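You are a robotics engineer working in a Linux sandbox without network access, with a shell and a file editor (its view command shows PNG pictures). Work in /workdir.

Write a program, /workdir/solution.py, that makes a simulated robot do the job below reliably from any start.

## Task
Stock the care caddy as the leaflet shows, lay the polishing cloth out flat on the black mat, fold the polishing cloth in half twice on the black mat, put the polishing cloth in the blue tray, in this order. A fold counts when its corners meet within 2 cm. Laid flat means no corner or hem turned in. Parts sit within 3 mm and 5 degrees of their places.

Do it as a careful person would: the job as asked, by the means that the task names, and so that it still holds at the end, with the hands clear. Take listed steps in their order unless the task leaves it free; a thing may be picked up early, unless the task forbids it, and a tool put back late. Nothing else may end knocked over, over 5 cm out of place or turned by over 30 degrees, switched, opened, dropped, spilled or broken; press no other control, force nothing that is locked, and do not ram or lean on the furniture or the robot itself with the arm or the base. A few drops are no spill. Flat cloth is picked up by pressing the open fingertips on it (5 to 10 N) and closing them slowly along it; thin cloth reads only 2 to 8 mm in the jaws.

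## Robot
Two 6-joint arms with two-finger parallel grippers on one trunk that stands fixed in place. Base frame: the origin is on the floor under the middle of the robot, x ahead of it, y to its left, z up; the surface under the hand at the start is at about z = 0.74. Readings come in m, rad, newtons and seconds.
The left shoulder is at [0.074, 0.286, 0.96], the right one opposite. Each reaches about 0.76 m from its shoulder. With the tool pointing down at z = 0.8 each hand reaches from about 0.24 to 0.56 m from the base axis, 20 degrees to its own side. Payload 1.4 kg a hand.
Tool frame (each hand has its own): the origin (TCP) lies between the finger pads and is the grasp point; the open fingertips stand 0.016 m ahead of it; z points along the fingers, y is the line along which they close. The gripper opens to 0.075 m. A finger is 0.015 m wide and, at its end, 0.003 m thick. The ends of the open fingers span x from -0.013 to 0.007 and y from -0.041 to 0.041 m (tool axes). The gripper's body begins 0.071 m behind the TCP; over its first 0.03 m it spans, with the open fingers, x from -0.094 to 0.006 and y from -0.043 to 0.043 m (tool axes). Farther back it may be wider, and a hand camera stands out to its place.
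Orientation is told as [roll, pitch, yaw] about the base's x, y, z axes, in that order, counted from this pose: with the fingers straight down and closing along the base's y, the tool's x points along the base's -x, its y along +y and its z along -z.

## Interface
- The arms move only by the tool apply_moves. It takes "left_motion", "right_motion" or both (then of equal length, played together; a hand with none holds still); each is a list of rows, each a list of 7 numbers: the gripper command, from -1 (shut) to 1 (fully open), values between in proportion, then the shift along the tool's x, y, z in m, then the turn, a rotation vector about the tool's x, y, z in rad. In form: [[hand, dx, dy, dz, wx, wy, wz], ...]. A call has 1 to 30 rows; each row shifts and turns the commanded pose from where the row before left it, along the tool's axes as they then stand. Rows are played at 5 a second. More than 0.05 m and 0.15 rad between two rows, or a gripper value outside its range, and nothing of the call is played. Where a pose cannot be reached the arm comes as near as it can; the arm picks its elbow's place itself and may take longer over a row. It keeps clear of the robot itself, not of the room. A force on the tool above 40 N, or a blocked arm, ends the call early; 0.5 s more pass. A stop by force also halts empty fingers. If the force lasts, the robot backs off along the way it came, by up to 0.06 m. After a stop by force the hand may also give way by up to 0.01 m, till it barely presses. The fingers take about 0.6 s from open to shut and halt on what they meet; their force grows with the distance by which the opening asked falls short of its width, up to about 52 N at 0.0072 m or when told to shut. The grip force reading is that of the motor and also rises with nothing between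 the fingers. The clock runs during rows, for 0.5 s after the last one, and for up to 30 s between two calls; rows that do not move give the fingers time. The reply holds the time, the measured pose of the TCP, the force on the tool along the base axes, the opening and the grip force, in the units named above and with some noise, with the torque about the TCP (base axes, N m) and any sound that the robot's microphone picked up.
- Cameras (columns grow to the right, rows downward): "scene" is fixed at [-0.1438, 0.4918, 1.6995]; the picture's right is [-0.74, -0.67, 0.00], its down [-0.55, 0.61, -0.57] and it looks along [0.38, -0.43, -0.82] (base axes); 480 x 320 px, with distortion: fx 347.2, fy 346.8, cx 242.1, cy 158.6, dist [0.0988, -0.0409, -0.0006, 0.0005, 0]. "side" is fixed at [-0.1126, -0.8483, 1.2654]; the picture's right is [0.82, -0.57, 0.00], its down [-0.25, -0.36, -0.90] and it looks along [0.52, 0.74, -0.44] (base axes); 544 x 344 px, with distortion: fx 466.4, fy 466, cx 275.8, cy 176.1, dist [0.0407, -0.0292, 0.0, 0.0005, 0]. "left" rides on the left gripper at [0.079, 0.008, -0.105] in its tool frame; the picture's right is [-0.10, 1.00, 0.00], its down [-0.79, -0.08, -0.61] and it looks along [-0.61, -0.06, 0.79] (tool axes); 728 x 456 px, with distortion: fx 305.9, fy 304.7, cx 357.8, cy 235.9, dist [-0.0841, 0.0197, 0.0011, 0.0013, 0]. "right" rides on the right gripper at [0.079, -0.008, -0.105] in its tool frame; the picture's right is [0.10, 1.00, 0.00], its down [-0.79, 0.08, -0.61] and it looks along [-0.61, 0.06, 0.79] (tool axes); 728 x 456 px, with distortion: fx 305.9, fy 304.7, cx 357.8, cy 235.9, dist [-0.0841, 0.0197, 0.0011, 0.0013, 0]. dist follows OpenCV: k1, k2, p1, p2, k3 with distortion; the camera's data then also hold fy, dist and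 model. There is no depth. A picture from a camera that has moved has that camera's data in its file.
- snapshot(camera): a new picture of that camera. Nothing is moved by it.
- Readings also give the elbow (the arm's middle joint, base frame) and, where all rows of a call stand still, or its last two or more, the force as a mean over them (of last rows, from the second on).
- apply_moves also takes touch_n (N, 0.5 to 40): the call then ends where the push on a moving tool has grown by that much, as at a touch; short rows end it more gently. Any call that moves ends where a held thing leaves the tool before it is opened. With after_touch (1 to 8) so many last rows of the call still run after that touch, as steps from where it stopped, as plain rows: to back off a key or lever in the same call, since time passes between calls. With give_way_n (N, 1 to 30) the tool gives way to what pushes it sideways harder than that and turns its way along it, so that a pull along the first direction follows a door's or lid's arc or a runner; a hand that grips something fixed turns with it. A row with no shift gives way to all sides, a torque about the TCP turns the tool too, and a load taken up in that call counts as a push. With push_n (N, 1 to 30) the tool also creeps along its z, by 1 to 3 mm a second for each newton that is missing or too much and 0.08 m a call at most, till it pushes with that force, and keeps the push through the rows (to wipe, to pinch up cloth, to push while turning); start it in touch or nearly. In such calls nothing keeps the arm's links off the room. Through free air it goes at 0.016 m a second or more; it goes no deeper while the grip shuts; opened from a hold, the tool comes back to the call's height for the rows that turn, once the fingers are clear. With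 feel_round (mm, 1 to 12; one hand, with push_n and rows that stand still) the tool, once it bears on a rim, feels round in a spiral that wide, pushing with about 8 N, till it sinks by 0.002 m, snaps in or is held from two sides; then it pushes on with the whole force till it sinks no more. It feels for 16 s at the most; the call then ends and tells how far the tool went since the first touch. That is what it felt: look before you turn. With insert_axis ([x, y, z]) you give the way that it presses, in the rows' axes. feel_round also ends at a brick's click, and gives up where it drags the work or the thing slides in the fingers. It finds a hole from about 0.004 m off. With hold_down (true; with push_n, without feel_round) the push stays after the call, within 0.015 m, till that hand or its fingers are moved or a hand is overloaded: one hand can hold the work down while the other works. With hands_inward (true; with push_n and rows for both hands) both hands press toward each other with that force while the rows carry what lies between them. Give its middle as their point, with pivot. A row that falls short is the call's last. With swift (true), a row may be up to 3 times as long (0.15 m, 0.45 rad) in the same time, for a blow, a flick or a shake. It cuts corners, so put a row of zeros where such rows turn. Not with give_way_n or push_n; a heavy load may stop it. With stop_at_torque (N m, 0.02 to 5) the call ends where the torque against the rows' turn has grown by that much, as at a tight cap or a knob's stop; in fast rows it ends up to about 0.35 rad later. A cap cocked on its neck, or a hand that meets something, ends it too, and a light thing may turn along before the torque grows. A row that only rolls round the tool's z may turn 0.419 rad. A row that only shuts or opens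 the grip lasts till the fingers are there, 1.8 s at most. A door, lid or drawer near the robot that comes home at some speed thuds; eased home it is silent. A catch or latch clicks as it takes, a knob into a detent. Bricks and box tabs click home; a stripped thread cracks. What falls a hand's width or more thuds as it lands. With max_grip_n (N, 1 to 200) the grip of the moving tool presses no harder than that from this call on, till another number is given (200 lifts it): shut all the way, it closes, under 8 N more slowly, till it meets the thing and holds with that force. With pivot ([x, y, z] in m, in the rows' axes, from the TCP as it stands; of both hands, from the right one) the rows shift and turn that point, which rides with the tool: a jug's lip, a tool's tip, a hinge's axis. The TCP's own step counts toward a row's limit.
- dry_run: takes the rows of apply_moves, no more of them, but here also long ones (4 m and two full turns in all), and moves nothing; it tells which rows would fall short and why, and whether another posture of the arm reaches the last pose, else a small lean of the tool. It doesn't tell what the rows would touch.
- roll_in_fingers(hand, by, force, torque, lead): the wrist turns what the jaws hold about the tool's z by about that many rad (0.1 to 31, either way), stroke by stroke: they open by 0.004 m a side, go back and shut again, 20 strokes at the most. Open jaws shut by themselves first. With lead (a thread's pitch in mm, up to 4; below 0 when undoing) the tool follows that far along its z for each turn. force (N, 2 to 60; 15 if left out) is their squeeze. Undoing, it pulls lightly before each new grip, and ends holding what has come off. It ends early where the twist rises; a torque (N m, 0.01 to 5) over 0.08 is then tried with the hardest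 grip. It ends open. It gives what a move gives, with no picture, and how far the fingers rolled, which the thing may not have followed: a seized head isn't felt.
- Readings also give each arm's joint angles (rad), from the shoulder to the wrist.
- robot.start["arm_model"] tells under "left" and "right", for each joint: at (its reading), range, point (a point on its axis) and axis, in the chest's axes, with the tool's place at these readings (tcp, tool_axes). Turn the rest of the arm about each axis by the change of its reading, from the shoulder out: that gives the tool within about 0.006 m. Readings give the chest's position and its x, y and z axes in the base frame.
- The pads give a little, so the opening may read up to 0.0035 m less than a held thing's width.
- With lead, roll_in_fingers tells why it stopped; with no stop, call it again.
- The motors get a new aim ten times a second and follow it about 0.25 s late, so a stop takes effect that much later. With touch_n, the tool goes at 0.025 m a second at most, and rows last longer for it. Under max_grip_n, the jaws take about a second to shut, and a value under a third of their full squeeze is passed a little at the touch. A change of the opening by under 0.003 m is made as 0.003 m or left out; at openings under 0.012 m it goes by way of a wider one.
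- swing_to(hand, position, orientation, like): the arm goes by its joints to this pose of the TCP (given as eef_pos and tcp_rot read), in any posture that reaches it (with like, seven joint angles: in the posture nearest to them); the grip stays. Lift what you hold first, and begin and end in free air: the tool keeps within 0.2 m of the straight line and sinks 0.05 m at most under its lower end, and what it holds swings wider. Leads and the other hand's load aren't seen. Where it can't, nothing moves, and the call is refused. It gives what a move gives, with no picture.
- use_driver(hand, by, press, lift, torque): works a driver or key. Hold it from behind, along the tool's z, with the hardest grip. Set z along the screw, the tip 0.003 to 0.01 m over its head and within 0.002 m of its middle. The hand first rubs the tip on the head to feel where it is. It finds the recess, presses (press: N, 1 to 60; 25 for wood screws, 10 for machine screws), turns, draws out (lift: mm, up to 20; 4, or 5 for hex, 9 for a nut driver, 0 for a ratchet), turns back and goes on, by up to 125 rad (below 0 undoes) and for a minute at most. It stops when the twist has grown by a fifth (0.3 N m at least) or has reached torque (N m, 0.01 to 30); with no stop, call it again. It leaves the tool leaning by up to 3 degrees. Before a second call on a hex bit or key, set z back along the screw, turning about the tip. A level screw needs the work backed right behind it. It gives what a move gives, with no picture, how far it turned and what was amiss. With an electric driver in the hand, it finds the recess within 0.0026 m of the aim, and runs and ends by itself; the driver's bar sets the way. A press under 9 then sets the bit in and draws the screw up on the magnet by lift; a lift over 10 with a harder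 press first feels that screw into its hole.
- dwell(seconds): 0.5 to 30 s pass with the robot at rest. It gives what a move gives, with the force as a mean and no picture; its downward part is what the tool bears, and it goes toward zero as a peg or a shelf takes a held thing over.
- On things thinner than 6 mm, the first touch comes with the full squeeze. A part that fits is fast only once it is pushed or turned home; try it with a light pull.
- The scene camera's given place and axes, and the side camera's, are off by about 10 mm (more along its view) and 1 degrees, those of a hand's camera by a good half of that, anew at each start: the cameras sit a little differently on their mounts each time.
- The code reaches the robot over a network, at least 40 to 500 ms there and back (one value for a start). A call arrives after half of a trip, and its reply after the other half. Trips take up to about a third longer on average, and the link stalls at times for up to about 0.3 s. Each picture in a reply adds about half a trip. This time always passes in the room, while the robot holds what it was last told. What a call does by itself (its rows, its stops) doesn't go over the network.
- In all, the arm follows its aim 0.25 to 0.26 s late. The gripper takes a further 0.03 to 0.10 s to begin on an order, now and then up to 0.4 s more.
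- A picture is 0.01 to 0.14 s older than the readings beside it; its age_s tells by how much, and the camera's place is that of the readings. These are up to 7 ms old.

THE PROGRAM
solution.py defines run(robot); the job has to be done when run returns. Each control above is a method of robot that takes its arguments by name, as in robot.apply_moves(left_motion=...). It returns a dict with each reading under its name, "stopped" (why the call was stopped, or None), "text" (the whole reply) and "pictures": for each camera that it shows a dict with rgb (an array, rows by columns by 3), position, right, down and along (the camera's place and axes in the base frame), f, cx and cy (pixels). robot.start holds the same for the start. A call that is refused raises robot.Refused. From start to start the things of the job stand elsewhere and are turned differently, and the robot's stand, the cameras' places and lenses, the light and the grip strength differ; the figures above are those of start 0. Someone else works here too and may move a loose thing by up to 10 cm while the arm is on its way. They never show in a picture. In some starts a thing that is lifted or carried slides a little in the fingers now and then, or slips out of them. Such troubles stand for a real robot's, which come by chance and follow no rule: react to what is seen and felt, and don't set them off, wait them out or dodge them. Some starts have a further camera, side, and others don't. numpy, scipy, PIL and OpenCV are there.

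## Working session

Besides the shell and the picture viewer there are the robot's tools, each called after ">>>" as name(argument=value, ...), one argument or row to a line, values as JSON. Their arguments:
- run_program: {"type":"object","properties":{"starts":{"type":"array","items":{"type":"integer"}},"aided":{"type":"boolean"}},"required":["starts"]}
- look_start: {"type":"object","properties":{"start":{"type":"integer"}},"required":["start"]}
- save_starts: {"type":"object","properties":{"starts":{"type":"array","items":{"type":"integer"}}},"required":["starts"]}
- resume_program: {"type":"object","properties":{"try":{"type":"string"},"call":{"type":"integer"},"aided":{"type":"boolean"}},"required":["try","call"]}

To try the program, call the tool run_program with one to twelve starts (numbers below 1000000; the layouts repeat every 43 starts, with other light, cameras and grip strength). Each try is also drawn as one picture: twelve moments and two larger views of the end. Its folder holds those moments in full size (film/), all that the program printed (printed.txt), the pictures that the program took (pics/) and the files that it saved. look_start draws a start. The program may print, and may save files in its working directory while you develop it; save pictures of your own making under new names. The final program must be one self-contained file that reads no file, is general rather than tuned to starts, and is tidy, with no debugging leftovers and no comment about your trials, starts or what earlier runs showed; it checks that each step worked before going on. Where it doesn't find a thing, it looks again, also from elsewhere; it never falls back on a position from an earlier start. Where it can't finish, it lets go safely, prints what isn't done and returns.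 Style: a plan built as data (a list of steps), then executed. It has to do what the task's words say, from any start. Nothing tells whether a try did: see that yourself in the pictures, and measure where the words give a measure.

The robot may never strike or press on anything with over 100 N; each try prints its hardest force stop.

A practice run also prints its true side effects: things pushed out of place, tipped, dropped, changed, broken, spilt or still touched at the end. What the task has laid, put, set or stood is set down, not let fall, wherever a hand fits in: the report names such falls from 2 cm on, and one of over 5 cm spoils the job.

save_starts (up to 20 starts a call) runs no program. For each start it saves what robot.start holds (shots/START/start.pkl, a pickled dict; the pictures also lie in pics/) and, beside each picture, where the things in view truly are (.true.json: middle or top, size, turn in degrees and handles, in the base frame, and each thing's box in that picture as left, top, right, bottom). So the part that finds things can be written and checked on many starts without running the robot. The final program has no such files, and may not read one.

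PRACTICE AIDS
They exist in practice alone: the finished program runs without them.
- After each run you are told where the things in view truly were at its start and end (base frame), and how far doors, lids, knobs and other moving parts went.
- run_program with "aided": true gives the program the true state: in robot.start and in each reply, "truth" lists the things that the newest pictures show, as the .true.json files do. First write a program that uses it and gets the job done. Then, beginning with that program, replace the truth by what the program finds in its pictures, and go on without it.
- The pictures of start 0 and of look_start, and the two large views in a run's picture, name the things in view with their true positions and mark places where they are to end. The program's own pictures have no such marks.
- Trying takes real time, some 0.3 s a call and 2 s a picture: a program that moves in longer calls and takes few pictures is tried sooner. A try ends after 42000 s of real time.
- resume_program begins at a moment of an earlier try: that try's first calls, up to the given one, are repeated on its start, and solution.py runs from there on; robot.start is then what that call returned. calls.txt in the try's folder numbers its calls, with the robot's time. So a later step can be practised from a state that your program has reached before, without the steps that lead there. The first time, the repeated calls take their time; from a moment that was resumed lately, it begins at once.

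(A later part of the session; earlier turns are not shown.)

```bash
cd /workdir; cat src/l_folding.py; cat src/m_plan.py
```

```text
class Folding(Spreading):
    """Folding the flat cloth twice, each time by lifting its middle line and laying it down doubled, and putting it away."""

    # The way of the fingers as they lay a doubled cloth down, as (distance before the end, height).
    FIRST_LAYING = [(0.21, 0.185), (0.205, 0.135), (0.19, 0.115), (0.13, 0.105), (0.07, 0.06), (0.03, 0.025), (0.008, 0.012), (0, 0.004)]
    SECOND_LAYING = [(0.195, 0.15), (0.19, 0.105), (0.175, 0.09), (0.13, 0.075), (0.085, 0.045), (0.06, 0.025), (0.008, 0.016), (0, 0.008)]

    HEMS, HEM_WIDTH = {"left": [2, 3], "right": [0, 1]}, 0.045

    def is_halved(self):
        quad = self.quad
        return self.on_mat() and quad.fill > 0.95 and 0.135 < quad.box.min() < 0.156 and 0.275 < quad.size[1] < 0.3

    def is_bundle(self):
        """Whether the cloth has about the shape that two folds give it."""
        return 0.015 < self.seen.area < 0.024 and self.quad.fill > 0.78 and self.quad.box.max() < 0.18

    def is_quartered(self):
        return self.is_bundle() and self.on_mat() and self.quad.fill > 0.92 and self.quad.box.max() < 0.153

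    def in_tray_axes(self, points):
        return apply(inverse(level_frame(self.cell.tray.place)), points)[..., :2]

    def is_over_tray(self):
        return self.is_bundle() and np.abs(self.in_tray_axes(self.seen.middle)).max() < 0.07

    def is_in_tray(self):
        return self.is_bundle() and np.abs(self.in_tray_axes(self.seen.outline)).max() < Tray.half[0] + 0.003

    def hem_middle(self, side):
        """The middle of the hem on this hand's side, from a close picture."""
        quad, ends = self.quad, self.HEMS[side]
        cloth = self.close_up(side, quad.middle, 0.24)
        tips = [self.tip_in(cloth, quad.corners[i], -quad.inwards[i]) for i in ends]
        meetings = [cloth.corner(tip, quad.inwards[i]) for tip, i in zip(tips, ends)]
        corners = np.array([tip if meeting is None else meeting for tip, meeting in zip(tips, meetings)])
        say('   hem', side, I(corners - quad.corners[ends]), I(np.array(tips) - corners), I(apart(*corners)))
        across = np.cross(UP, unit(corners[1] - corners[0]))
        beside = cloth.outline[np.linalg.norm(cloth.outline - corners.mean(axis=0), axis=1) < 0.03] - corners.mean(axis=0)
        return corners.mean(axis=0) + (np.median(beside @ across) if len(beside) else 0.0) * across

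    def hem_tracks(self, side, point):
        """Tracks on which a hand lifts the cloth by this point of a side hem, and lays it down square to the robot."""
        quad, sign = self.quad, self.hands[side].sign
        end = np.array([max(self.middle[0], 0.42), self.best_place()[1] + sign * (apart(point, quad.middle) + 0.004), MAT_Z])
        stations = [(point + rise * UP, quad.yaw) for rise in (0.0, 0.07, 0.13, 0.185)] + [(end + [-back, 0, rise], 0.0) for back, rise in self.FIRST_LAYING]
        tracks = [Track(side, Grasp(point, -level(quad.yaw)), 3 * askew + abs(lean - 0.15),
                        [with_tips_at(spot, tool_axes(yaw - sign * (math.pi / 2 - askew), lean)) for spot, yaw in stations], -quad.yaw)
                  for askew in (0.0, 0.2, 0.4) for lean in (0.15, 0.27, 0.0)]
        return [track for track in tracks if self.cell.room_at(side, np.array(track.poses), 0.01).min() > 0.002]

    def fold_once(self):
        """Both hands lift the cloth by the middles of its side hems, and lay it down with the fold away from the robot."""
        hems = {side: self.quad.corners[self.HEMS[side]].mean(axis=0) for side in SIDES}
        team = self.pick(self.teams({side: self.hem_tracks(side, at_height(hems[side] + 0.017 * unit(self.quad.middle - hems[side]), MAT_Z))
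                                     for side in SIDES}, 8))
        self.hover({track.side: track.poses[0] for track in team}, self.HEM_WIDTH, 0.11)
        for track in team:
            off = (self.hem_middle(track.side) - hems[track.side]) * [1, 1, 0]
            track.poses = [shifted(pose, off) for pose in track.poses]
        if len(self.pinch({track.side: track.poses[0] for track in team}, self.HEM_WIDTH, lift=0.03)) < 2:
            raise Hindered("the cloth did not come up in the fingers")
        tent(self)
        self.carry({track.side: track.poses[1:] for track in team})
        self.let_go({track.side: track.inward() for track in team}, wipe=0.025)

    def across_strip(self, side, depth):
        """From a close picture, the point on the halved cloth's middle line this far in from its open edge, and that line."""
        cloth = self.close_up(side, self.quad.middle, 0.24)
        corners = np.array([self.tip_in(cloth, self.quad.middle, -self.quad.inwards[i], 0.2) for i in (0, 3)])
        say('   strip', I(corners - self.quad.corners[[0, 3]]), I(apart(*corners)))
        ahead = np.cross(unit(corners[1] - corners[0]), UP)
        edge = cloth.outline[np.abs((cloth.outline - corners.mean(axis=0)) @ np.cross(UP, ahead)) < 0.03]
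        return at_height(corners.mean(axis=0) + (np.min((edge - corners.mean(axis=0)) @ ahead) + depth) * ahead, MAT_Z), ahead

    def second_fold(self, sides, point, ahead, width):
        """The track on which one of these hands lifts the halved cloth by this point and lays it down doubled."""
        end = np.array([point[0], self.middle[1] + 0.1, MAT_Z])
        stations = [(point + rise * UP, 0.0) for rise in (0.06, 0.11, 0.15)] + [(end + [0, -back, rise], 1.0) for back, rise in self.SECOND_LAYING]
        teams = []
        for side in sides:
            options = [option for option in self.options(side, point, heading(ahead), width) if abs(wrap(option[1] - heading(ahead), math.pi)) < 0.01]
            teams += self.teams({side: [self.track(side, Grasp(point, -np.cross(UP, ahead)), option, stations, -heading(ahead)) for option in options]})
        return self.pick(teams, width)[0]

    def fold_again(self):
        """One hand raises a ridge of both layers across the middle, takes that, and lays the cloth down with the fold to the left."""
        cell, quad = self.cell, self.quad
        depth = quad.size[0] - 0.012
        track = self.second_fold(SIDES, at_height(quad.middle, MAT_Z), level(quad.yaw), 0.05)
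        side = track.side
        lookout = shifted(track.poses[0], -0.045 * level(quad.yaw))
        self.hover({side: lookout}, OPEN_WIDTH, 0.12)
        point, ahead = self.across_strip(side, depth)
        lean = self.on_table(side, point, [heading(ahead)], OPEN_WIDTH)[0]
        if not np.isfinite(lean):
            raise Hindered("the hand cannot get at the fold")
        pose = with_tips_at(point, tool_axes(heading(ahead), lean))
        cell.move({side: cell.above(side, pose, 0.04)})
        if not self.pinch({side: pose}, OPEN_WIDTH):
            raise Hindered("the cloth did not come up in the fingers")
        cell.move({side: raised(pose, 0.02)}, persist=True)
        cell.set_grips({side: grip_for(0.04)}, 3)
        cell.move({side: [cell.above(side, pose, 0.1), cell.above(side, lookout, 0.12)]}, {side: grip_for(0.05)}, rest=1)
        track = self.second_fold([side], *self.across_strip(side, 0.07), 0.05)
        cell.move({side: cell.above(side, track.poses[0], 0.06)})
        if not self.pinch({side: track.poses[0]}, 0.05, 3.0, 0.03):
            raise Hindered("the cloth did not come up in the fingers")
        say('  jaw', self.hands[side].width)
        self.carry({side: track.poses[1:]})
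        self.let_go({side: track.inward()}, wipe=0.025)

    def square_up(self, width=0.07):
        """Closes the fingers part way on the stack of corners from both sides, which pushes the layers into line."""
        corner, inward = self.quad.corners[0], self.quad.inwards[0]
        cell, point = self.cell, at_height(corner + 0.017 * inward, MAT_Z)
        teams = [team for side in SIDES for team in self.teams(
            {side: [self.track(side, Grasp(point, inward), option, []) for option in self.options(side, point, heading(inward), width)
                    if abs(wrap(option[1] - heading(inward), math.pi)) < 0.3]})]
        track, = self.pick(teams, width)
        self.hover({track.side: track.poses[0]}, width)
        tip = self.tip_in(self.close_up(track.side, corner), corner, -inward)
        self.press({track.side: shifted(track.poses[0], (tip - corner) * [1, 1, 0] - 0.003 * inward)}, 6.0)
        cell.set_grips({track.side: grip_for(0.016)}, round(width / 0.009))
        cell.set_grips({track.side: grip_for(0.045)}, 3)
        self.lift_off([track.side])

    def find_tray(self):
        view = self.cell.look_at("left", self.cell.tray.place, 0.04, 0.26)
        self.cell.tray = self.cell.find(Tray, "left", [view], ndimage.binary_dilation(view.cached(clothiness) > 0.7, iterations=4))
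        return view

    def find_in_tray(self):
        view = self.find_tray()
        self.seen = self.look_round(at_height(self.cell.tray.place, MAT_Z), [view])
        if self.seen.area < 0.006 or not self.seen.free.all():
            return self.find()
        self.quad = Quad(self.seen)

    def centre_in_tray(self):
        middle = at_height(self.cell.tray.place, MAT_Z)
        off = (self.seen.middle - middle) * [1, 1, 0]
        self.drag(["left"], self.seen.middle - 0.035 * unit(off), -off)

    def put_away(self):
        """The left hand takes the folded cloth by the corner where both folds meet, and draws it over the rim into the tray."""
        cell, side, quad = self.cell, "left", self.quad
        self.find_tray()
        corner, outward = quad.corners[2], -quad.inwards[2]
        grasp, way = Grasp(at_height(corner - 0.026 * outward, MAT_Z), -outward), level(wrap(cell.tray.place[2], math.pi / 2) + math.pi / 4)
        end = at_height(cell.tray.place, MAT_Z) + 0.073 * way + 0.012 * np.cross(UP, way)
        stations = [(grasp.point + share * (end - 0.09 * way - grasp.point) + rise * UP, share)
                    for share, rise in ((0.15, 0.05), (0.6, 0.055), (1.0, 0.055))]
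        stations += [(end - back * way + rise * UP, 1.0) for back, rise in ((0.04, 0.04), (0.005, 0.025), (0.0, 0.008))]
        track, = self.pick(self.teams({side: [self.track(side, grasp, option, stations, wrap(heading(way) - heading(outward)))
                                              for option in self.options(side, grasp.point, heading(outward), 0.06)[:8]]}), 0.03)
        self.hover({side: track.poses[0]}, 0.06)
        tip = self.tip_in(self.close_up(side, corner), corner, outward)
        if not self.pinch({side: shifted(track.poses[0], (tip + 0.004 * outward - corner) * [1, 1, 0])}, 0.06, 6.0, 0.025):
            raise Hindered("the cloth did not come up in the fingers")
        self.carry({side: track.poses[1:]})
        self.let_go({side: np.zeros(3)}, 0.03)


def always():
    return True


@dataclasses.dataclass
class Step:
    """A step of the job. Each try does the first of its actions whose condition holds, and then looks."""

    name: str
    actions: list
    done: Callable
    tries: int
    look: Callable = always
    put_down: Callable = always
    fall_back: "Step" = None


def make_plan(cell):
    stocking, cloth = Stocking(cell), Folding(cell)
    flat = Step("lay the polishing cloth out flat on the black mat", [(always, cloth.spread)],
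                cloth.is_flat, 32, cloth.find, cloth.put_down)
    return [
        Step("find the black mat, the care caddy and the blue tray", [(always, cell.survey)], lambda: cell.caddy is not None, 2),
        *[Step(f"stand the {part.name} in its hole in the care caddy", [(always, partial(stocking.stock, part))],
               partial(stocking.has_stocked, part), 9, put_down=stocking.put_down) for part in PARTS],
        Step("find the polishing cloth", [(always, cloth.find)], lambda: cloth.quad is not None, 2),
        flat,
        Step("fold the polishing cloth in half", [(cloth.is_flat, cloth.fold_once)],
             cloth.is_halved, 2, cloth.find, cloth.put_down, flat),
        Step("fold the polishing cloth in half again", [(cloth.is_halved, cloth.fold_again), (cloth.is_bundle, cloth.square_up)],
             cloth.is_quartered, 4, cloth.find, cloth.put_down, flat),
        Step("put the polishing cloth in the blue tray", [(cloth.is_over_tray, cloth.centre_in_tray), (cloth.is_bundle, cloth.put_away)],
             cloth.is_in_tray, 4, cloth.find_in_tray, cloth.put_down, flat),
        Step("draw the hands clear", [(always, cell.withdraw)], cell.is_withdrawn, 2),
    ]


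def carry_out(step, mishaps):
    """Tries a step till it is seen to be done; true if it is."""
    for _ in range(step.tries):
        action = next((action for applies, action in step.actions if applies()), None)
        if step.done() or action is None:
            break
        begin(step)
        try:
            action()
        except mishaps as mishap:
            print(f"{step.name}: {mishap}"); say('MISHAP', mishap, short_trace() if not isinstance(mishap, Trouble) else '')
            step.put_down()
        tag('over'); step.look(); after(step)
    return step.done()


def run(robot):
    cell = Cell(robot)
    plan, mishaps = make_plan(cell), (Trouble, robot.Refused, ValueError, IndexError)
    index, fresh_starts = first_step(plan), 4
    try:
        while index < len(plan):
            step = plan[index]
            if carry_out(step, mishaps):
                index += 1
            elif step.fall_back and fresh_starts:
                index, fresh_starts = plan.index(step.fall_back), fresh_starts - 1; say('FALL BACK')
            else:
                raise Trouble("a step could not be finished")
    except mishaps as mishap:
        print(f"Stopped, since {mishap}. Not done: " + "; ".join(step.name for step in plan[index:-1])); say('STOPPED', mishap, short_trace())
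        with contextlib.suppress(*mishaps):
            plan[index].put_down()
            cell.withdraw()
```

```bash
cd /workdir; cat src/h_cloth_hands.py
```

```text
class Grasp:
    """A place to pinch the cloth, the way into the cloth from there, and the tip that it was measured from."""

    def __init__(self, point, inward, tip=None):
        self.point, self.inward, self.tip = np.array(point, float), inward, tip


class Track:
    """One hand's way with the cloth: its poses from the pinch on, and how far it turns on the way."""

    def __init__(self, side, grasp, cost, poses, turn=0.0):
        self.side, self.grasp, self.cost, self.poses, self.turn = side, grasp, cost, poses, turn
        self.bulk = None

    def inward(self):
        return rot(self.turn * UP) @ self.grasp.inward


class ClothHands:
    """Finding the cloth, and pinching, sliding and releasing it."""

    WIDTH, FORCE, DEPTH = 0.045, 7.0, 0.026
    ROUNDS, LEVEL = 2, 1.0

    def __init__(self, cell):
        self.cell, self.hands = cell, cell.hands
        self.seen = self.quad = None

    @property
    def middle(self):
        return at_height(self.cell.mat.place, MAT_Z)

    def on_ground(self, point):
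        return at_height(point, self.cell.ground(point))

    def footprint(self, views, centre, half, step=0.001):
        things, walls = [[thing for name, thing in self.cell.room.things.items() if name in names] for names in ([*HOLES, "caddy"], ["leaflet"])]
        return Footprint(views, centre, half, self.cell.ground(centre) + 0.003, things, step, walls)

    def close_up(self, side, centre, half=0.1):
        return self.footprint([self.cell.look(side)], centre, half)

    @staticmethod
    def tip_in(cloth, near, outward, within=0.045):
        tip = cloth.outermost(near, outward, within)
        if tip is None:
            raise Hindered("the cloth is not where it was seen")
        return tip

    def view_of_mat(self, side):
        """A picture, set right by the mat's edges where it shows them."""
        view, mat = self.cell.look(side), self.cell.mat
        cloth = ndimage.binary_dilation(view.cached(clothiness) > 0.7, iterations=6)
        seen = sight(view, mat, mat.place, (10, 5, 3), [0.008] * 3 + [0.015] * 3, cloth)
        if seen and seen[2] > 0.6:
            view.pose = view.tool @ nudge(seen[0]) @ view.mount
        return view

    def look_round(self, centre, views):
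        """The cloth near this point, from as many more pictures as it takes to see all its edge."""
        side = "left" if centre[1] > self.middle[1] else "right"
        for back, yaw in [(0.16, -0.35), (0.13, 0.45), (0.05, -1.1), (0.05, 1.1)]:
            views = views + [self.cell.look_at(side, centre, back, 0.22, yaw)]
            cloth = self.footprint(views, centre, 0.26)
            if len(views) > 1 and cloth.free.all():
                break
        return cloth

    def find(self):
        """Looks for the cloth on the mat, and round the mat if it is not there."""
        cell, (x, y, _) = self.cell, self.middle
        with contextlib.suppress(Hindered):
            cell.travel({side: cell.stance(side, [max(x - 0.06, 0.27), y + hand.sign * 0.21, 1.06], -hand.sign * 0.9)
                         for side, hand in self.hands.items()}, dict.fromkeys(SIDES, OPEN_WIDTH), rest=1)
        views = [self.view_of_mat(side) for side in SIDES]
        rough = self.footprint(views, self.middle, 0.56, 0.004)
        places = [rough.middle] * bool(rough.area > 0.006) + list(self.middle + [[0.12, 0.36, 0], [-0.1, 0.36, 0], [0, -0.3, 0], [-0.15, 0, 0]])
        for place in places:
            on_mat = cell.ground(place) == MAT_Z
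            self.seen = self.footprint(views, place, 0.28)
            if not (on_mat and self.seen.area > 0.006 and self.seen.free.all()):
                self.seen = self.look_round(place, views * on_mat)
            if self.seen.area > 0.006:
                self.quad = Quad(self.seen)
                return
        raise Trouble("the polishing cloth was not found")

    def on_mat(self):
        return bool(np.all(np.abs(apply(inverse(level_frame(self.cell.mat.place)), self.seen.outline)[:, :2]) < MAT_HALF))

    def holds(self, side):
        return self.hands[side].grip < -0.9 and 0.0005 < self.hands[side].width < 0.03

    def on_table(self, side, points, yaws, width):
        """For each yaw, the least lean (nan if there is none) at which both fingertips can stand on this point, or on each of several."""
        leans, fitting = np.radians([0, 8, 16, -8, 24, 32, -16, 40]), True
        for point in np.atleast_2d(points):
            poses = with_tips_at(point, tool_axes(np.asarray(yaws, float)[:, None], leans))
            fitting &= (self.cell.room_at(side, poses, width + 0.005) > 0.002) & (self.cell.room_at(side, raised(poses, 0.025), width) > 0.002)
        return np.where(fitting.any(axis=1), leans[fitting.argmax(axis=1)], np.nan)

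    def options(self, side, points, ridge, width=WIDTH):
        """Ways to set the fingers on these points, as (cost, yaw, lean); best with the ridge between them along that heading."""
        radial = self.cell.radial(side, np.atleast_2d(points)[0])
        yaws = radial + wrap(ridge - radial + np.radians(np.arange(0, 360, 15)))
        return sorted((0.5 * abs(wrap(yaw - ridge, math.pi)) + 0.8 * abs(lean) + 0.1 * abs(yaw - radial), yaw, lean)
                      for yaw, lean in zip(yaws, self.on_table(side, points, yaws, width)) if np.isfinite(lean))

    def along(self, side, stations, yaw, lean, turn):
        """Poses through stations (point, share of the turn done); the last stands on the table. None if out of reach."""
        poses = []
        for point, share in stations[:-1]:
            poses.append(self.cell.leaning(side, point, tool_axes(yaw + share * turn, lean * max(0.0, 1 - 2 * share))))
            if poses[-1] is None:
                return None
        end = stations[-1][0]
        last = self.on_table(side, end, [yaw + turn], 0.03)[0]
        if np.isfinite(last):
            return poses + [with_tips_at(end, tool_axes(yaw + turn, last))]
        last = self.cell.leaning(side, end + 0.008 * UP, tool_axes(yaw + turn), width=0.03)
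        return None if last is None else poses + [last]

    def track(self, side, grasp, option, stations, turn=0.0):
        cost, yaw, lean = option
        poses = self.along(side, stations, yaw, lean, turn) if stations else []
        if poses is None:
            return None
        poses = [with_tips_at(grasp.point, tool_axes(yaw, lean))] + poses
        return Track(side, grasp, cost + 0.8 * math.acos(min(1.0, -poses[-1][2, 2])) + 3 * abs(poses[-1][2, 1]), poses, turn)

    def teams(self, tracks, count=3):
        """The cheapest few choices (cost, a track for each hand that has any) in which the arms keep clear of each other."""
        waiting = {side: [Track(side, None, 0.0, [self.cell.home(side)])] for side in SIDES if side not in tracks}
        pairs = itertools.product(*[filter(None, {**tracks, **waiting}[side]) for side in SIDES])
        found = []
        for pair in sorted(pairs, key=lambda pair: pair[0].cost + pair[1].cost):
            for track in pair:
                track.bulk = track.bulk or self.cell.bulk_at(track.side, track.poses, self.WIDTH)
            if between(pair[0].bulk, pair[1].bulk).min() > 0.012:
                found.append((pair[0].cost + pair[1].cost, [track for track in pair if track.grasp]))
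                if len(found) == count:
                    break
        return found

    def pick(self, teams, width=WIDTH):
        """The cheapest of these teams that the robot itself lets through."""
        for _, team in sorted(teams, key=lambda team: team[0])[:8]:
            closer = {track.side: [0, -0.015 * self.hands[track.side].sign * (len(team) - 1), 0] for track in team}
            if self.cell.can({track.side: [shifted(track.poses[0], closer[track.side])] + track.poses for track in team}, width):
                return team
        raise Hindered("the hands cannot get at the cloth there")

    def hover(self, poses, width, height=0.065):
        """Brings the fingers over these poses at that width; a hand with none goes home."""
        cell = self.cell
        goals = {side: cell.above(side, poses[side], height) if side in poses else cell.home(side) for side in SIDES}
        cell.travel(goals, dict.fromkeys(poses, width), rest=1)

    def approach(self, poses):
        """Brings the fingertips exactly over these poses, close above the cloth."""
        self.cell.move({side: [raised(pose, 0.018), raised(pose, 0.009)] for side, pose in poses.items()}, speed=0.12, rest=1)
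        self.cell.rig.trim(list(poses))

    def press(self, poses, force):
        """Sets the fingertips down at these poses, and leans on both alike with about this force."""
        self.approach(poses)
        self.cell.move(poses, speed=0.12, rest=2)
        for _ in range(self.ROUNDS):
            goals = {}
            for side, pose in poses.items():
                hand, now = self.hands[side], self.cell.pose(side)
                over = hand.force[2] - force
                turn = rot(self.LEVEL * (rotvec(pose[:3, :3] @ now[:3, :3].T) @ now[:3, 0]) * now[:3, 0])
                goals[side] = with_tips_at(tips_of(hand.goal) + np.clip(over / (1200 if over > 0 else 450), -0.012, 0.012) * UP, turn @ hand.goal[:3, :3])
            self.cell.rig.go(goals, rest=1)

    def touch(self, poses, force):
        """Lets the shut fingertips creep down at these poses till they bear on the cloth."""
        self.approach(poses)
        self.cell.move({side: raised(pose, 0.002) for side, pose in poses.items()}, speed=0.12)
        self.cell.rig.play({side: [(self.hands[side].goal, -1.0)] * 4 for side in poses}, push_n=force)

    def pinch(self, poses, width=WIDTH, force=FORCE, lift=0.04):
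        """Presses the open fingertips on the cloth, closes them and lifts a little. Returns the hands that hold it."""
        cell, hands = self.cell, {side: self.hands[side] for side in poses}
        self.press(poses, force)
        grips = [grip_for(w) for w in np.linspace(width, 0.006, round(width / 0.009))] + [-1.0]
        for _ in range(2):
            if not cell.rig.play({side: [(hand.goal, grip) for grip in grips if grip <= max(hand.grip, -1.0)] for side, hand in hands.items()}):
                break
        cell.move({side: cell.above(side, pose, lift) for side, pose in poses.items()}, dict.fromkeys(poses, -1.0), speed=0.12, persist=True)
        return [side for side in poses if self.holds(side)]

    def carry(self, ways, speed=0.13):
        """Takes the hands through these poses, and on past any that they cannot quite reach."""
        while self.cell.move(ways, speed=speed, persist=True) and self.cell.rig.legs_left:
            ways = {side: way[-self.cell.rig.legs_left:] for side, way in ways.items()}

    def lower(self, sides):
        """Brings those of these hands that hold the cloth in the air over the mat, and down."""
        cell, ways = self.cell, {}
        for side in sides:
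            point = cell.tips(side)
            if self.holds(side) and point[2] > MAT_Z + 0.03:
                spot = np.clip(point, np.maximum(self.middle - 0.16, [0.3, -1, 0]), self.middle + 0.16)
                ways[side] = [cell.stance(side, at_height(spot, z), heading(cell.pose(side)[:3, 1]) - math.pi / 2) for z in (point[2], MAT_Z + 0.008)]
        if ways:
            self.carry(ways)

    def lift_off(self, sides):
        self.cell.move({side: self.cell.above(side, self.cell.pose(side), 0.06) for side in sides}, persist=True)

    def let_go(self, inwards, width=WIDTH, wipe=0.0):
        """Opens the fingers on the table, the inner one staying where it is; wipes outward by so much, and lifts them."""
        cell, paths = self.cell, {}
        self.lower(inwards)
        for side, inward in inwards.items():
            closing = cell.pose(side)[:3, 1] * [1, 1, 0]
            away = -width / 2 * (closing @ inward) * closing
            paths[side] = [(shifted(self.hands[side].goal, share * away), grip_for(share * width)) for share in (0.25, 0.5, 0.75, 1, 1)]
        if cell.rig.play(paths):
            cell.set_grips(dict.fromkeys(inwards, grip_for(width)), 3)
        if wipe:
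            cell.shift({side: 0.006 * UP - wipe * inward for side, inward in inwards.items()}, speed=0.06)
        self.lift_off(inwards)

    def put_down(self):
        """Lowers whatever the hands hold to the mat, and opens them."""
        holding = [side for side in SIDES if self.holds(side)]
        if holding:
            self.let_go(dict.fromkeys(holding, np.zeros(3)))

    def strokes(self, side, start, end, yaw=None):
        """Tracks on which the shut fingertips slide along the table from start to end, best at this yaw."""
        return [Track(side, Grasp(start, unit(start - end)), cost, [with_tips_at(point, tool_axes(yaw, lean)) for point in (start, end)])
                for cost, yaw, lean in self.options(side, [start, end], self.cell.radial(side, start) if yaw is None else yaw, 0.01)[:9]]

    def slide(self, team, force=4.0):
        """Presses the shut fingertips on the cloth and draws it along their tracks."""
        self.hover({track.side: track.poses[0] for track in team}, 0.0, 0.035)
        self.touch({track.side: track.poses[0] for track in team}, force)
        self.cell.shift({track.side: (track.poses[1] - track.poses[0])[:3, 3] for track in team}, speed=0.06, push_n=force)
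        self.lift_off([track.side for track in team])

    def drag(self, sides, start, by):
        """One of these hands draws the cloth along from a point."""
        start = at_height(start, MAT_Z)
        self.slide(self.pick([team for side in sides for team in self.teams({side: self.strokes(side, start, start + by)})], 0.0))
```

```bash
cd /workdir; cat src/f_cell.py; cat src/b_motion.py
```

```text
class Cell:
    """The robot in true coordinates: moves, pictures and the lie of the table."""

    def __init__(self, robot):
        self.rig = Rig(robot)
        self.hands = self.rig.hands
        self.calibration = Calibration(self.rig)
        self.arms = self.calibration.arms
        self.room = Room()
        self.mat = self.tray = self.caddy = None

    def pose(self, side):
        return self.arms[side].now()

    def tips(self, side):
        return tips_of(self.pose(side))

    def radial(self, side, point):
        return heading(np.asarray(point[:2]) - self.hands[side].arm.base[:2])

    def balls(self, side, poses, width):
        arm = self.hands[side].arm
        return arm_balls(arm, arm.solve(poses), width)

    def bulk(self, side, q, width):
        """The arm's balls both where it truly is and where the robot takes it to be, at one posture or several."""
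        model = self.arms[side]
        q = np.atleast_2d(q)
        return arm_balls(model.arm, np.stack([q, q - model.bend(model.loads(q.mean(axis=0)), model.errors)]), width)

    def bulk_at(self, side, poses, width):
        return self.bulk(side, self.hands[side].arm.solve(np.array(poses)), width)

    def room_at(self, side, poses, width, skip=()):
        """How much room the arm has at a pose, or at each of several; -1 where it cannot get there."""
        arm = self.hands[side].arm
        q = arm.solve(poses)
        return np.where(self.arms[side].allows(q), self.room.clearance(arm_balls(arm, q, width), skip), -1.0)

    def leaning(self, side, point, axes, least=0.0, width=0.0):
        """The pose with the fingertips at this point that leans out from these axes no more than it must."""
        leans = least + np.radians(np.arange(0, 86, 5))
        poses = with_tips_at(point, rot(np.outer(leans, level(self.radial(side, point) - math.pi / 2))) @ axes)
        fitting = np.flatnonzero(self.room_at(side, poses, width) > 0.004)
        return poses[fitting[0]] if len(fitting) else None

    def above(self, side, pose, height):
        """A pose drawn back from this one by that height, leaning out if the arm's reach asks for it."""
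        back = -height * unit(pose[:3, 2] - UP)
        found = self.leaning(side, tips_of(pose) + back, pose[:3, :3])
        return self.hands[side].arm.nearest(shifted(pose, back)) if found is None else found

    def stance(self, side, point, yaw=None, least=0.0):
        yaw = self.radial(side, point) if yaw is None else yaw
        pose = self.leaning(side, np.array(point, float), tool_axes(yaw), least)
        if pose is None:
            raise Hindered(f"the {side} hand cannot reach {np.round(point, 2)}")
        return pose

    def home(self, side):
        middle = 0.0 if self.mat is None else self.mat.place[1]
        return self.stance(side, [0.27, middle + self.hands[side].sign * 0.42, 0.98])

    def move(self, goals, grips=None, **options):
        """Moves the hands to true poses, or through lists of them. Returns why it stopped early, or None."""
        readings = {side: [self.arms[side].reading_for(pose) for pose in (goal if isinstance(goal, list) else [goal])]
                    for side, goal in goals.items()}
        return self.rig.go(readings, grips, **options)

    def can(self, ways, width):
        """Whether the robot itself would let the hands through these poses; a hand with none goes home."""
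        paths = {}
        for side in SIDES:
            way = ways.get(side, [self.home(side)])
            point = tips_of(way[0])
            way = [self.stance(side, [max(point[0], 0.28), point[1], max(point[2], 0.88)])] + way
            paths[side] = [(self.arms[side].reading_for(pose), grip_for(width)) for pose in way]
        return self.rig.foresee(paths)

    def shift(self, shifts, grips=None, **options):
        return self.rig.go({side: shifted(self.hands[side].goal, by) for side, by in shifts.items()}, grips, **options)

    def bend(self, side, changes, **options):
        """Turns joints by each of these changes in turn, leaving the others where friction holds them."""
        hand = self.hands[side]
        return self.rig.go({side: list(hand.arm.forward(hand.arm.solve(hand.goal) + np.array(changes)))}, **options)

    def ground(self, point):
        return MAT_Z if np.all(np.abs(apply(inverse(level_frame(self.mat.place)), point)[:2]) < MAT_HALF) else TABLE_Z

    def set_grips(self, grips, rows=1):
        paths = {}
        for side, grip in grips.items():
            hand = self.hands[side]
            paths[side] = [(hand.goal, g) for g in np.linspace(hand.grip, grip, rows + 1)[1:]]
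        return self.rig.play(paths)

    def sweep(self, side, poses):
        """The arm's postures all along its way, by its joints, through these poses."""
        q = self.hands[side].arm.solve(np.array(poses))
        return np.vstack([np.linspace(a, b, 12) for a, b in zip(q, q[1:])])

    def way(self, side, start, goal, width):
        """The shortest of a few ways between two poses that keeps clear of the room."""
        ways = [[goal]]
        for height in (0.86, 0.92, 0.98):
            up, over = [self.leaning(side, at_height(tips_of(pose), max(height, tips_of(pose)[2])), pose[:3, :3], width=width)
                        for pose in (start, goal)]
            ways += [[pose for pose in via if pose is not None] + [goal] for via in ([up], [over], [up, over])]
        ways.append(ways[-1][:1] + [self.home(side)] + ways[-1][1:])
        rooms = []
        for way in ways:
            room = self.room.clearance(arm_balls(self.hands[side].arm, self.sweep(side, [start] + way), width))
            if room.min() > min(0.02, room[0], room[-1]) - 0.002:
                return way
            rooms.append(room.min())
        return ways[int(np.argmax(rooms))]

    def schedule(self, goals, widths):
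        """Stages, each a way for one hand or both, that take the hands to their goals clear of each other."""
        orders = [[goals]] + [[{side: goals[side]} for side in order] for order in (list(goals), list(goals)[::-1])]
        for side in SIDES:
            orders.append([{side: self.home(side)}] + [{s: goals[s]} for s in (other_side(side), side) if s in goals])
        tried = []
        for order in orders:
            now, stages, room = {side: self.pose(side) for side in SIDES}, [], []
            for stage in order:
                ways = {side: self.way(side, now[side], goal, widths[side]) for side, goal in stage.items()}
                legs = max(len(way) for way in ways.values())
                ends = {**now, **stage}
                sweeps = [self.sweep(side, ([now[side]] + ways.get(side, []) + [ends[side]] * legs)[:legs + 1]) for side in SIDES]
                room += list(between(*[self.bulk(side, q, widths[side]) for side, q in zip(SIDES, sweeps)]).min(axis=0))
                now = ends
                stages.append(ways)
            if min(room) > min(0.015, room[0], room[-1]) - 0.002:
                return stages
            tried.append((min(room), stages))
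        return max(tried, key=lambda t: t[0])[1]

    def travel(self, goals, widths=None, speed=0.25, rest=0):
        """Takes the hands through free air to these poses, with their fingers at these widths."""
        grips = {side: grip_for(width) for side, width in (widths or {}).items()}
        for _ in range(3):
            spans = {side: max(hand.width, (widths or {}).get(side, 0.0)) for side, hand in self.hands.items()}
            for stage in self.schedule(goals, spans):
                if self.move(stage, grips, speed=speed, rest=rest, by_joints=True, persist=True):
                    self.shift({side: [0, hand.sign * 0.03, 0.02] for side, hand in self.hands.items()})
                    break
            if all(np.dot(gap(self.pose(side), goal), (1, 0.2)) < 0.03 for side, goal in goals.items()):
                return
        raise Hindered("a hand could not get to where it was sent")

    def withdraw(self):
        self.travel({side: self.home(side) for side in SIDES}, dict.fromkeys(SIDES, OPEN_WIDTH))

    def is_withdrawn(self):
        return all(gap(self.pose(side), self.home(side))[0] < 0.04 for side in SIDES)

    def look(self, side):
        view = self.arms[side].adopt(View(self.rig.picture(side)))
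        other = other_side(side)
        view.hide_balls(*self.balls(other, self.pose(other), self.hands[other].width))
        view.hide_ledge(TRUNK_X + 0.006, TRUNK_Z)
        return view

    def look_at(self, side, point, back, height, yaw=0.0):
        """A picture taken with the open hand this far short of a point, at this height over the table."""
        point = at_height(point, TABLE_Z + height) - back * level(yaw)
        with contextlib.suppress(Hindered):
            self.travel({side: self.stance(side, [max(point[0], 0.25), *point[1:]], yaw)}, {side: OPEN_WIDTH}, rest=1)
        return self.look(side)

    def learn(self, views, landmarks, reaches=(12, 6, 3)):
        """Fits the arms' errors anew, with what these pictures show of the landmarks."""
        for view in views:
            for landmark in landmarks:
                seen = sight(view, landmark, landmark.place, reaches, [0.01] * 3 + [0.02] * 3)
                if seen and seen[2] > 0.5:
                    self.calibration.note(view, landmark, *seen[:2], landmark.place)
        self.calibration.refit()
        for view in views:
            self.arms[view.side].settle(view)

    def find(self, kind, side, views, hidden=False):
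        """The tray or the caddy, on this hand's side of the mat; looks from other places if these pictures do not show it."""
        centre = self.mat.place[:2] + [0.0, self.hands[side].sign * 0.34]
        stances = [(0.03, 0.28, 0.0), (0.1, 0.3, 0.5), (0.1, 0.3, -0.5), (-0.08, 0.24, 0.0)]
        while True:
            score, found = max([(0.0, None)] + [locate(view, kind, centre, 0.19, 30, hidden) for view in views], key=lambda f: f[0])
            if score > 0.3:
                self.room.things[kind.name] = (Rim if kind is Tray else Block)(*found.box())
                return found
            if not stances:
                raise Trouble(f"the {kind.name} was not found")
            views, hidden = [self.look_at(side, centre, *stances.pop(0))], False

    def find_mat(self):
        views = [self.arms[side].adopt(View(self.rig.robot.start["pictures"][side])) for side in SIDES]
        for side in SIDES + (None,):
            score, place = max((match_rectangle(view, Mat, (0.42, 0.0), 0.25) for view in views), key=lambda m: m[0])
            if score > 0.9:
                self.mat = Mat(place)
                return views
            if side is None:
                raise Trouble("the black mat was not found")
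            sign = self.hands[side].sign
            views.append(self.look_at(side, [0.4, sign * 0.12], 0.08, 0.3, -sign * 0.5))

    def survey(self):
        """Finds the mat, learns both arms' errors from views of it, and finds what stands round it."""
        views = self.find_mat()
        middle = self.mat.place
        for back, out, z, lean, turn in [(0.10, 0.20, 0.95, 0, -45), (0.12, 0.13, 1.06, 15, -10),
                                         (0.16, 0.14, 0.93, 0, 30), (-0.02, 0.20, 0.95, 0, -55)]:
            goals = {}
            for side, hand in self.hands.items():
                point = [max(middle[0] - back, 0.27), middle[1] + hand.sign * out, z - 0.016]
                yaw = self.radial(side, point) + hand.sign * math.radians(turn)
                goals[side] = self.stance(side, point, yaw, math.radians(lean))
            self.travel(goals, rest=1)
            views += [self.look(side) for side in SIDES]
        for view in views:
            score, place = match_rectangle(view, Mat, middle, 0.06)
            seen = score > 0.9 and sight(view, self.mat, place, (25, 14, 8, 4, 3), [0.02] * 3 + [0.05] * 3)
            if seen and seen[2] > 0.5:
                self.calibration.note(view, self.mat, *seen[:2], place)
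        self.learn(views, [])
        self.calibration.sightings.clear()
        self.learn(views, [self.mat])
        score, foot = match_leaflet(views, self.mat)
        if score < 0.4:
            score, foot = match_leaflet(views + [self.look_at("right", middle, 0.08, 0.3, 0.0)], self.mat)
        if score >= 0.4:
            sheet = frame(rot(foot[2] * UP) @ rot([0, 0.32, 0]), at_height(foot, TABLE_Z))
            self.room.things["leaflet"] = Block(sheet @ frame(np.eye(3), [0.045, 0, 0.14]), (0.05, LEAFLET_WIDTH / 2 + 0.02, 0.15))
        for side, hand in self.hands.items():
            beside = frame(np.eye(3), [0.5, self.mat.place[1] + hand.sign * 0.79, 0.72])
            self.room.things[side + " bench"] = Block(beside, (0.4, 0.2, 0.1))
        self.tray = self.find(Tray, "left", views)
        self.caddy = self.find(Caddy, "right", views)


class Trouble(Exception):
    """A step that cannot be finished."""


class Hindered(Trouble):
    """A move that the arms could not make."""


class Hand:
    """What one hand was last told, and what it last read."""

    FRICTION = np.array([0.0035, 0.010, 0.011, 0.007, 0.005, 0.006])

    def __init__(self, start, side):
        self.side = side
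        self.sign = 1.0 if side == "left" else -1.0
        self.arm = Kinematics(start, side)
        self.read(start)
        self.goal = self.arm.first.copy()
        self.aim = self.arm.first.copy()
        self.lead = np.zeros(6)
        self.grip = 1.0

    def read(self, reply):
        name = self.side
        self.q = np.array(reply[name + "_joint angles"], float)[Kinematics.JOINTS]
        axes = Rotation.from_euler("xyz", reply[name + "_tcp_rot"]).as_matrix() @ FINGERS_DOWN
        self.pose = frame(axes, reply[name + "_eef_pos"])
        self.width = reply[name + "_gripper_width"]
        self.force = np.array(reply.get(name + "_mean force", reply[name + "_ft_force"]), float)

    def allow_for(self, error):
        """Takes it that the hand stands this far off its goal, so that the next move makes up for it."""
        self.goal, self.aim = shifted(self.goal, error), shifted(self.aim, error)

    def commands(self, path):
        """For each (pose, grip): the pose to command, led by as much as the joints trail, and that lead."""
        q, lead, result = self.arm.solve(self.goal), self.lead, []
        for pose, _ in path:
            new = self.arm.solve(pose)
            lead = np.clip(lead + 12 * (new - q), -self.FRICTION, self.FRICTION)
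            q = new
            result.append((self.arm.forward(q + lead) @ inverse(self.arm.forward(q)) @ pose, lead))
        return result


def grip_for(width):
    return float(np.clip(2 * width / OPEN_WIDTH - 1, -1, 1))


def gap(a, b):
    """Distance and angle between two poses."""
    return np.linalg.norm(a[:3, 3] - b[:3, 3]), np.linalg.norm(rotvec(a[:3, :3].T @ b[:3, :3]))


class Rig:
    """Turns poses in the robot's readings into rows, and keeps track of the commanded poses."""

    def __init__(self, robot):
        self.robot = robot
        self.hands = {side: Hand(robot.start, side) for side in SIDES}
        self.reply = robot.start
        self.rows_played = self.legs_left = 0

    def take(self, reply):
        self.reply = reply
        for hand in self.hands.values():
            hand.read(reply)
        return reply

    def play(self, paths, **options):
        """Plays lists of (pose, grip), one row each. Returns why it stopped early, or None."""
        count = max(len(path) for path in paths.values())
        for first in range(0, count, 30):
            motions, parts = {}, {}
            for side, path in paths.items():
                hand = self.hands[side]
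                part = [(hand.arm.nearest(pose), grip) for pose, grip in (path + path[-1:] * count)[first:min(first + 30, count)]]
                parts[side] = [(*row, *command) for row, command in zip(part, hand.commands(part))]
                rows, last = [], hand.aim
                for _, grip, aim, _ in parts[side]:
                    step = inverse(last) @ aim
                    six = np.r_[step[:3, 3], rotvec(step[:3, :3])]
                    six /= max(1.0, np.linalg.norm(six[:3]) / 0.049, np.linalg.norm(six[3:]) / 0.148)
                    rows.append([float(v) for v in (grip, *six)])
                    last = last @ nudge(six)
                parts[side][-1] = (*parts[side][-1][:2], last, parts[side][-1][3])
                motions[side + "_motion"] = rows
            reply = self.take(self.robot.apply_moves(**motions, **options))
            why = reply["stopped"] or " ".join(reply[key] for key in reply if "out of reach" in key)
            row = re.search(r"row (\d+)", why)
            played = int(row[1]) - 1 if row else min(29, count - first - 1)
            astray = [self.follow(self.hands[side], part[min(played, len(part) - 1)], options) for side, part in parts.items()]
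            if why or any(astray):
                self.rows_played = first + played
                return why or "a hand fell short of its path"
        return None

    def follow(self, hand, row, options):
        """Works out where a call that ended in this row left the commanded pose; true if the hand is far off it."""
        hand.goal, hand.grip, hand.aim, hand.lead = row
        distance, angle = gap(hand.goal, hand.pose)
        astray = angle > 0.1 or (distance > 0.03 and "push_n" not in options)
        if astray or self.reply["stopped"] or any(key.startswith(hand.side) and "out of reach" in key for key in self.reply):
            hand.goal, hand.aim, hand.lead = hand.pose.copy(), hand.pose.copy(), np.zeros(6)
        elif "push_n" in options:
            along = hand.goal[:3, 2]
            off = along * (along @ (hand.pose[:3, 3] - hand.goal[:3, 3]))
            hand.goal, hand.aim = shifted(hand.goal, off), shifted(hand.aim, off + 0.002 * along)
        return astray

    def route(self, goals, grips=None, speed=0.2, by_joints=False):
        """Rows that take the hands together through their lists of poses, and the leg that each row is on."""
        paths, legs = {side: [] for side in goals}, []
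        last = {side: self.hands[side].goal for side in goals}
        for leg in range(max(len(goal) for goal in goals.values())):
            ends = {side: goal[min(leg, len(goal) - 1)] for side, goal in goals.items()}
            curves = {side: self.curve(self.hands[side], last[side], end, by_joints) for side, end in ends.items()}
            rows = 1
            for curve in curves.values():
                poses = [curve(s) for s in np.linspace(0, 1, 7)]
                distance, angle = 6 * np.max([gap(a, b) for a, b in zip(poses, poses[1:])], axis=0)
                rows = max(rows, math.ceil(distance / min(0.035, speed / 5) - 1e-6), math.ceil(angle / 0.11))
            for side, curve in curves.items():
                grip = (grips or {}).get(side, self.hands[side].grip)
                paths[side] += [(curve((i + 1) / rows), grip) for i in range(rows)]
            legs += [leg] * rows
            last = ends
        return paths, legs

    @staticmethod
    def curve(hand, a, b, by_joints):
        """The way from pose a to b: straight where the arm can do that, else by its joints."""
        qa, qb = hand.arm.solve(a), hand.arm.solve(b)
        if by_joints or not hand.arm.allows(hand.arm.solve(blend(a, b, 0.5))):
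            return lambda s: hand.arm.forward(qa + s * (qb - qa))
        return lambda s: blend(a, b, s)

    def go(self, goals, grips=None, speed=0.2, rest=0, by_joints=False, persist=False, **options):
        """Moves through the poses; with persist, on to the end even if something slips from a hand."""
        goals = {side: goal if isinstance(goal, list) else [goal] for side, goal in goals.items()}
        paths, legs = self.route(goals, grips, speed, by_joints)
        stopped = self.play({side: path + path[-1:] * rest for side, path in paths.items()}, **options)
        leg = legs[min(self.rows_played, len(legs) - 1)]
        self.legs_left = legs[-1] - leg if stopped else 0
        if persist and stopped and "left the tool" in stopped:
            return self.go({side: goal[min(leg, len(goal) - 1):] for side, goal in goals.items()},
                           grips, speed, rest, by_joints, persist, **options)
        if not stopped and not options:
            for side in goals:
                hand = self.hands[side]
                if hand.pose[2, 3] > MAT_Z + 0.1:
                    turn = rot(0.2 * rotvec(hand.pose[:3, :3] @ hand.goal[:3, :3].T))
                    hand.aim = frame(turn @ hand.aim[:3, :3], hand.aim[:3, 3] + 0.3 * (hand.pose[:3, 3] - hand.goal[:3, 3]))
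        return stopped

    def trim(self, sides, within=0.0015, tries=3):
        """Works the hands onto their goals against the joints' friction."""
        for _ in range(tries):
            paths = {}
            for side in sides:
                hand = self.hands[side]
                error = hand.pose[:3, 3] - hand.goal[:3, 3]
                if np.linalg.norm(error) > within and hand.force[2] < 5:
                    paths[side] = [(hand.goal, hand.grip)]
                    hand.allow_for(error)
            if not paths or self.play(paths):
                return

    def foresee(self, paths):
        """Whether the robot finds every (pose, grip) of these lists in reach, once it has got to the first."""
        motions, count = {}, max(len(path) for path in paths.values())
        for side, path in paths.items():
            path = (path + path[-1:] * count)[:count]
            steps = [inverse(a) @ b for a, (b, _) in zip([self.hands[side].aim] + [pose for pose, _ in path], path)]
            motions[side + "_motion"] = [[float(v) for v in (grip, *step[:3, 3], *rotvec(step[:3, :3]))]
                                         for step, (_, grip) in zip(steps, path)]
        try:
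            text = self.robot.dry_run(**motions)["text"]
        except self.robot.Refused:
            return False
        return all(rows.strip() == "1" for rows in re.findall(r"fall short: row ([\d, ]+)", text))

    def picture(self, camera):
        return self.robot.snapshot(camera=camera)["pictures"][camera]
```

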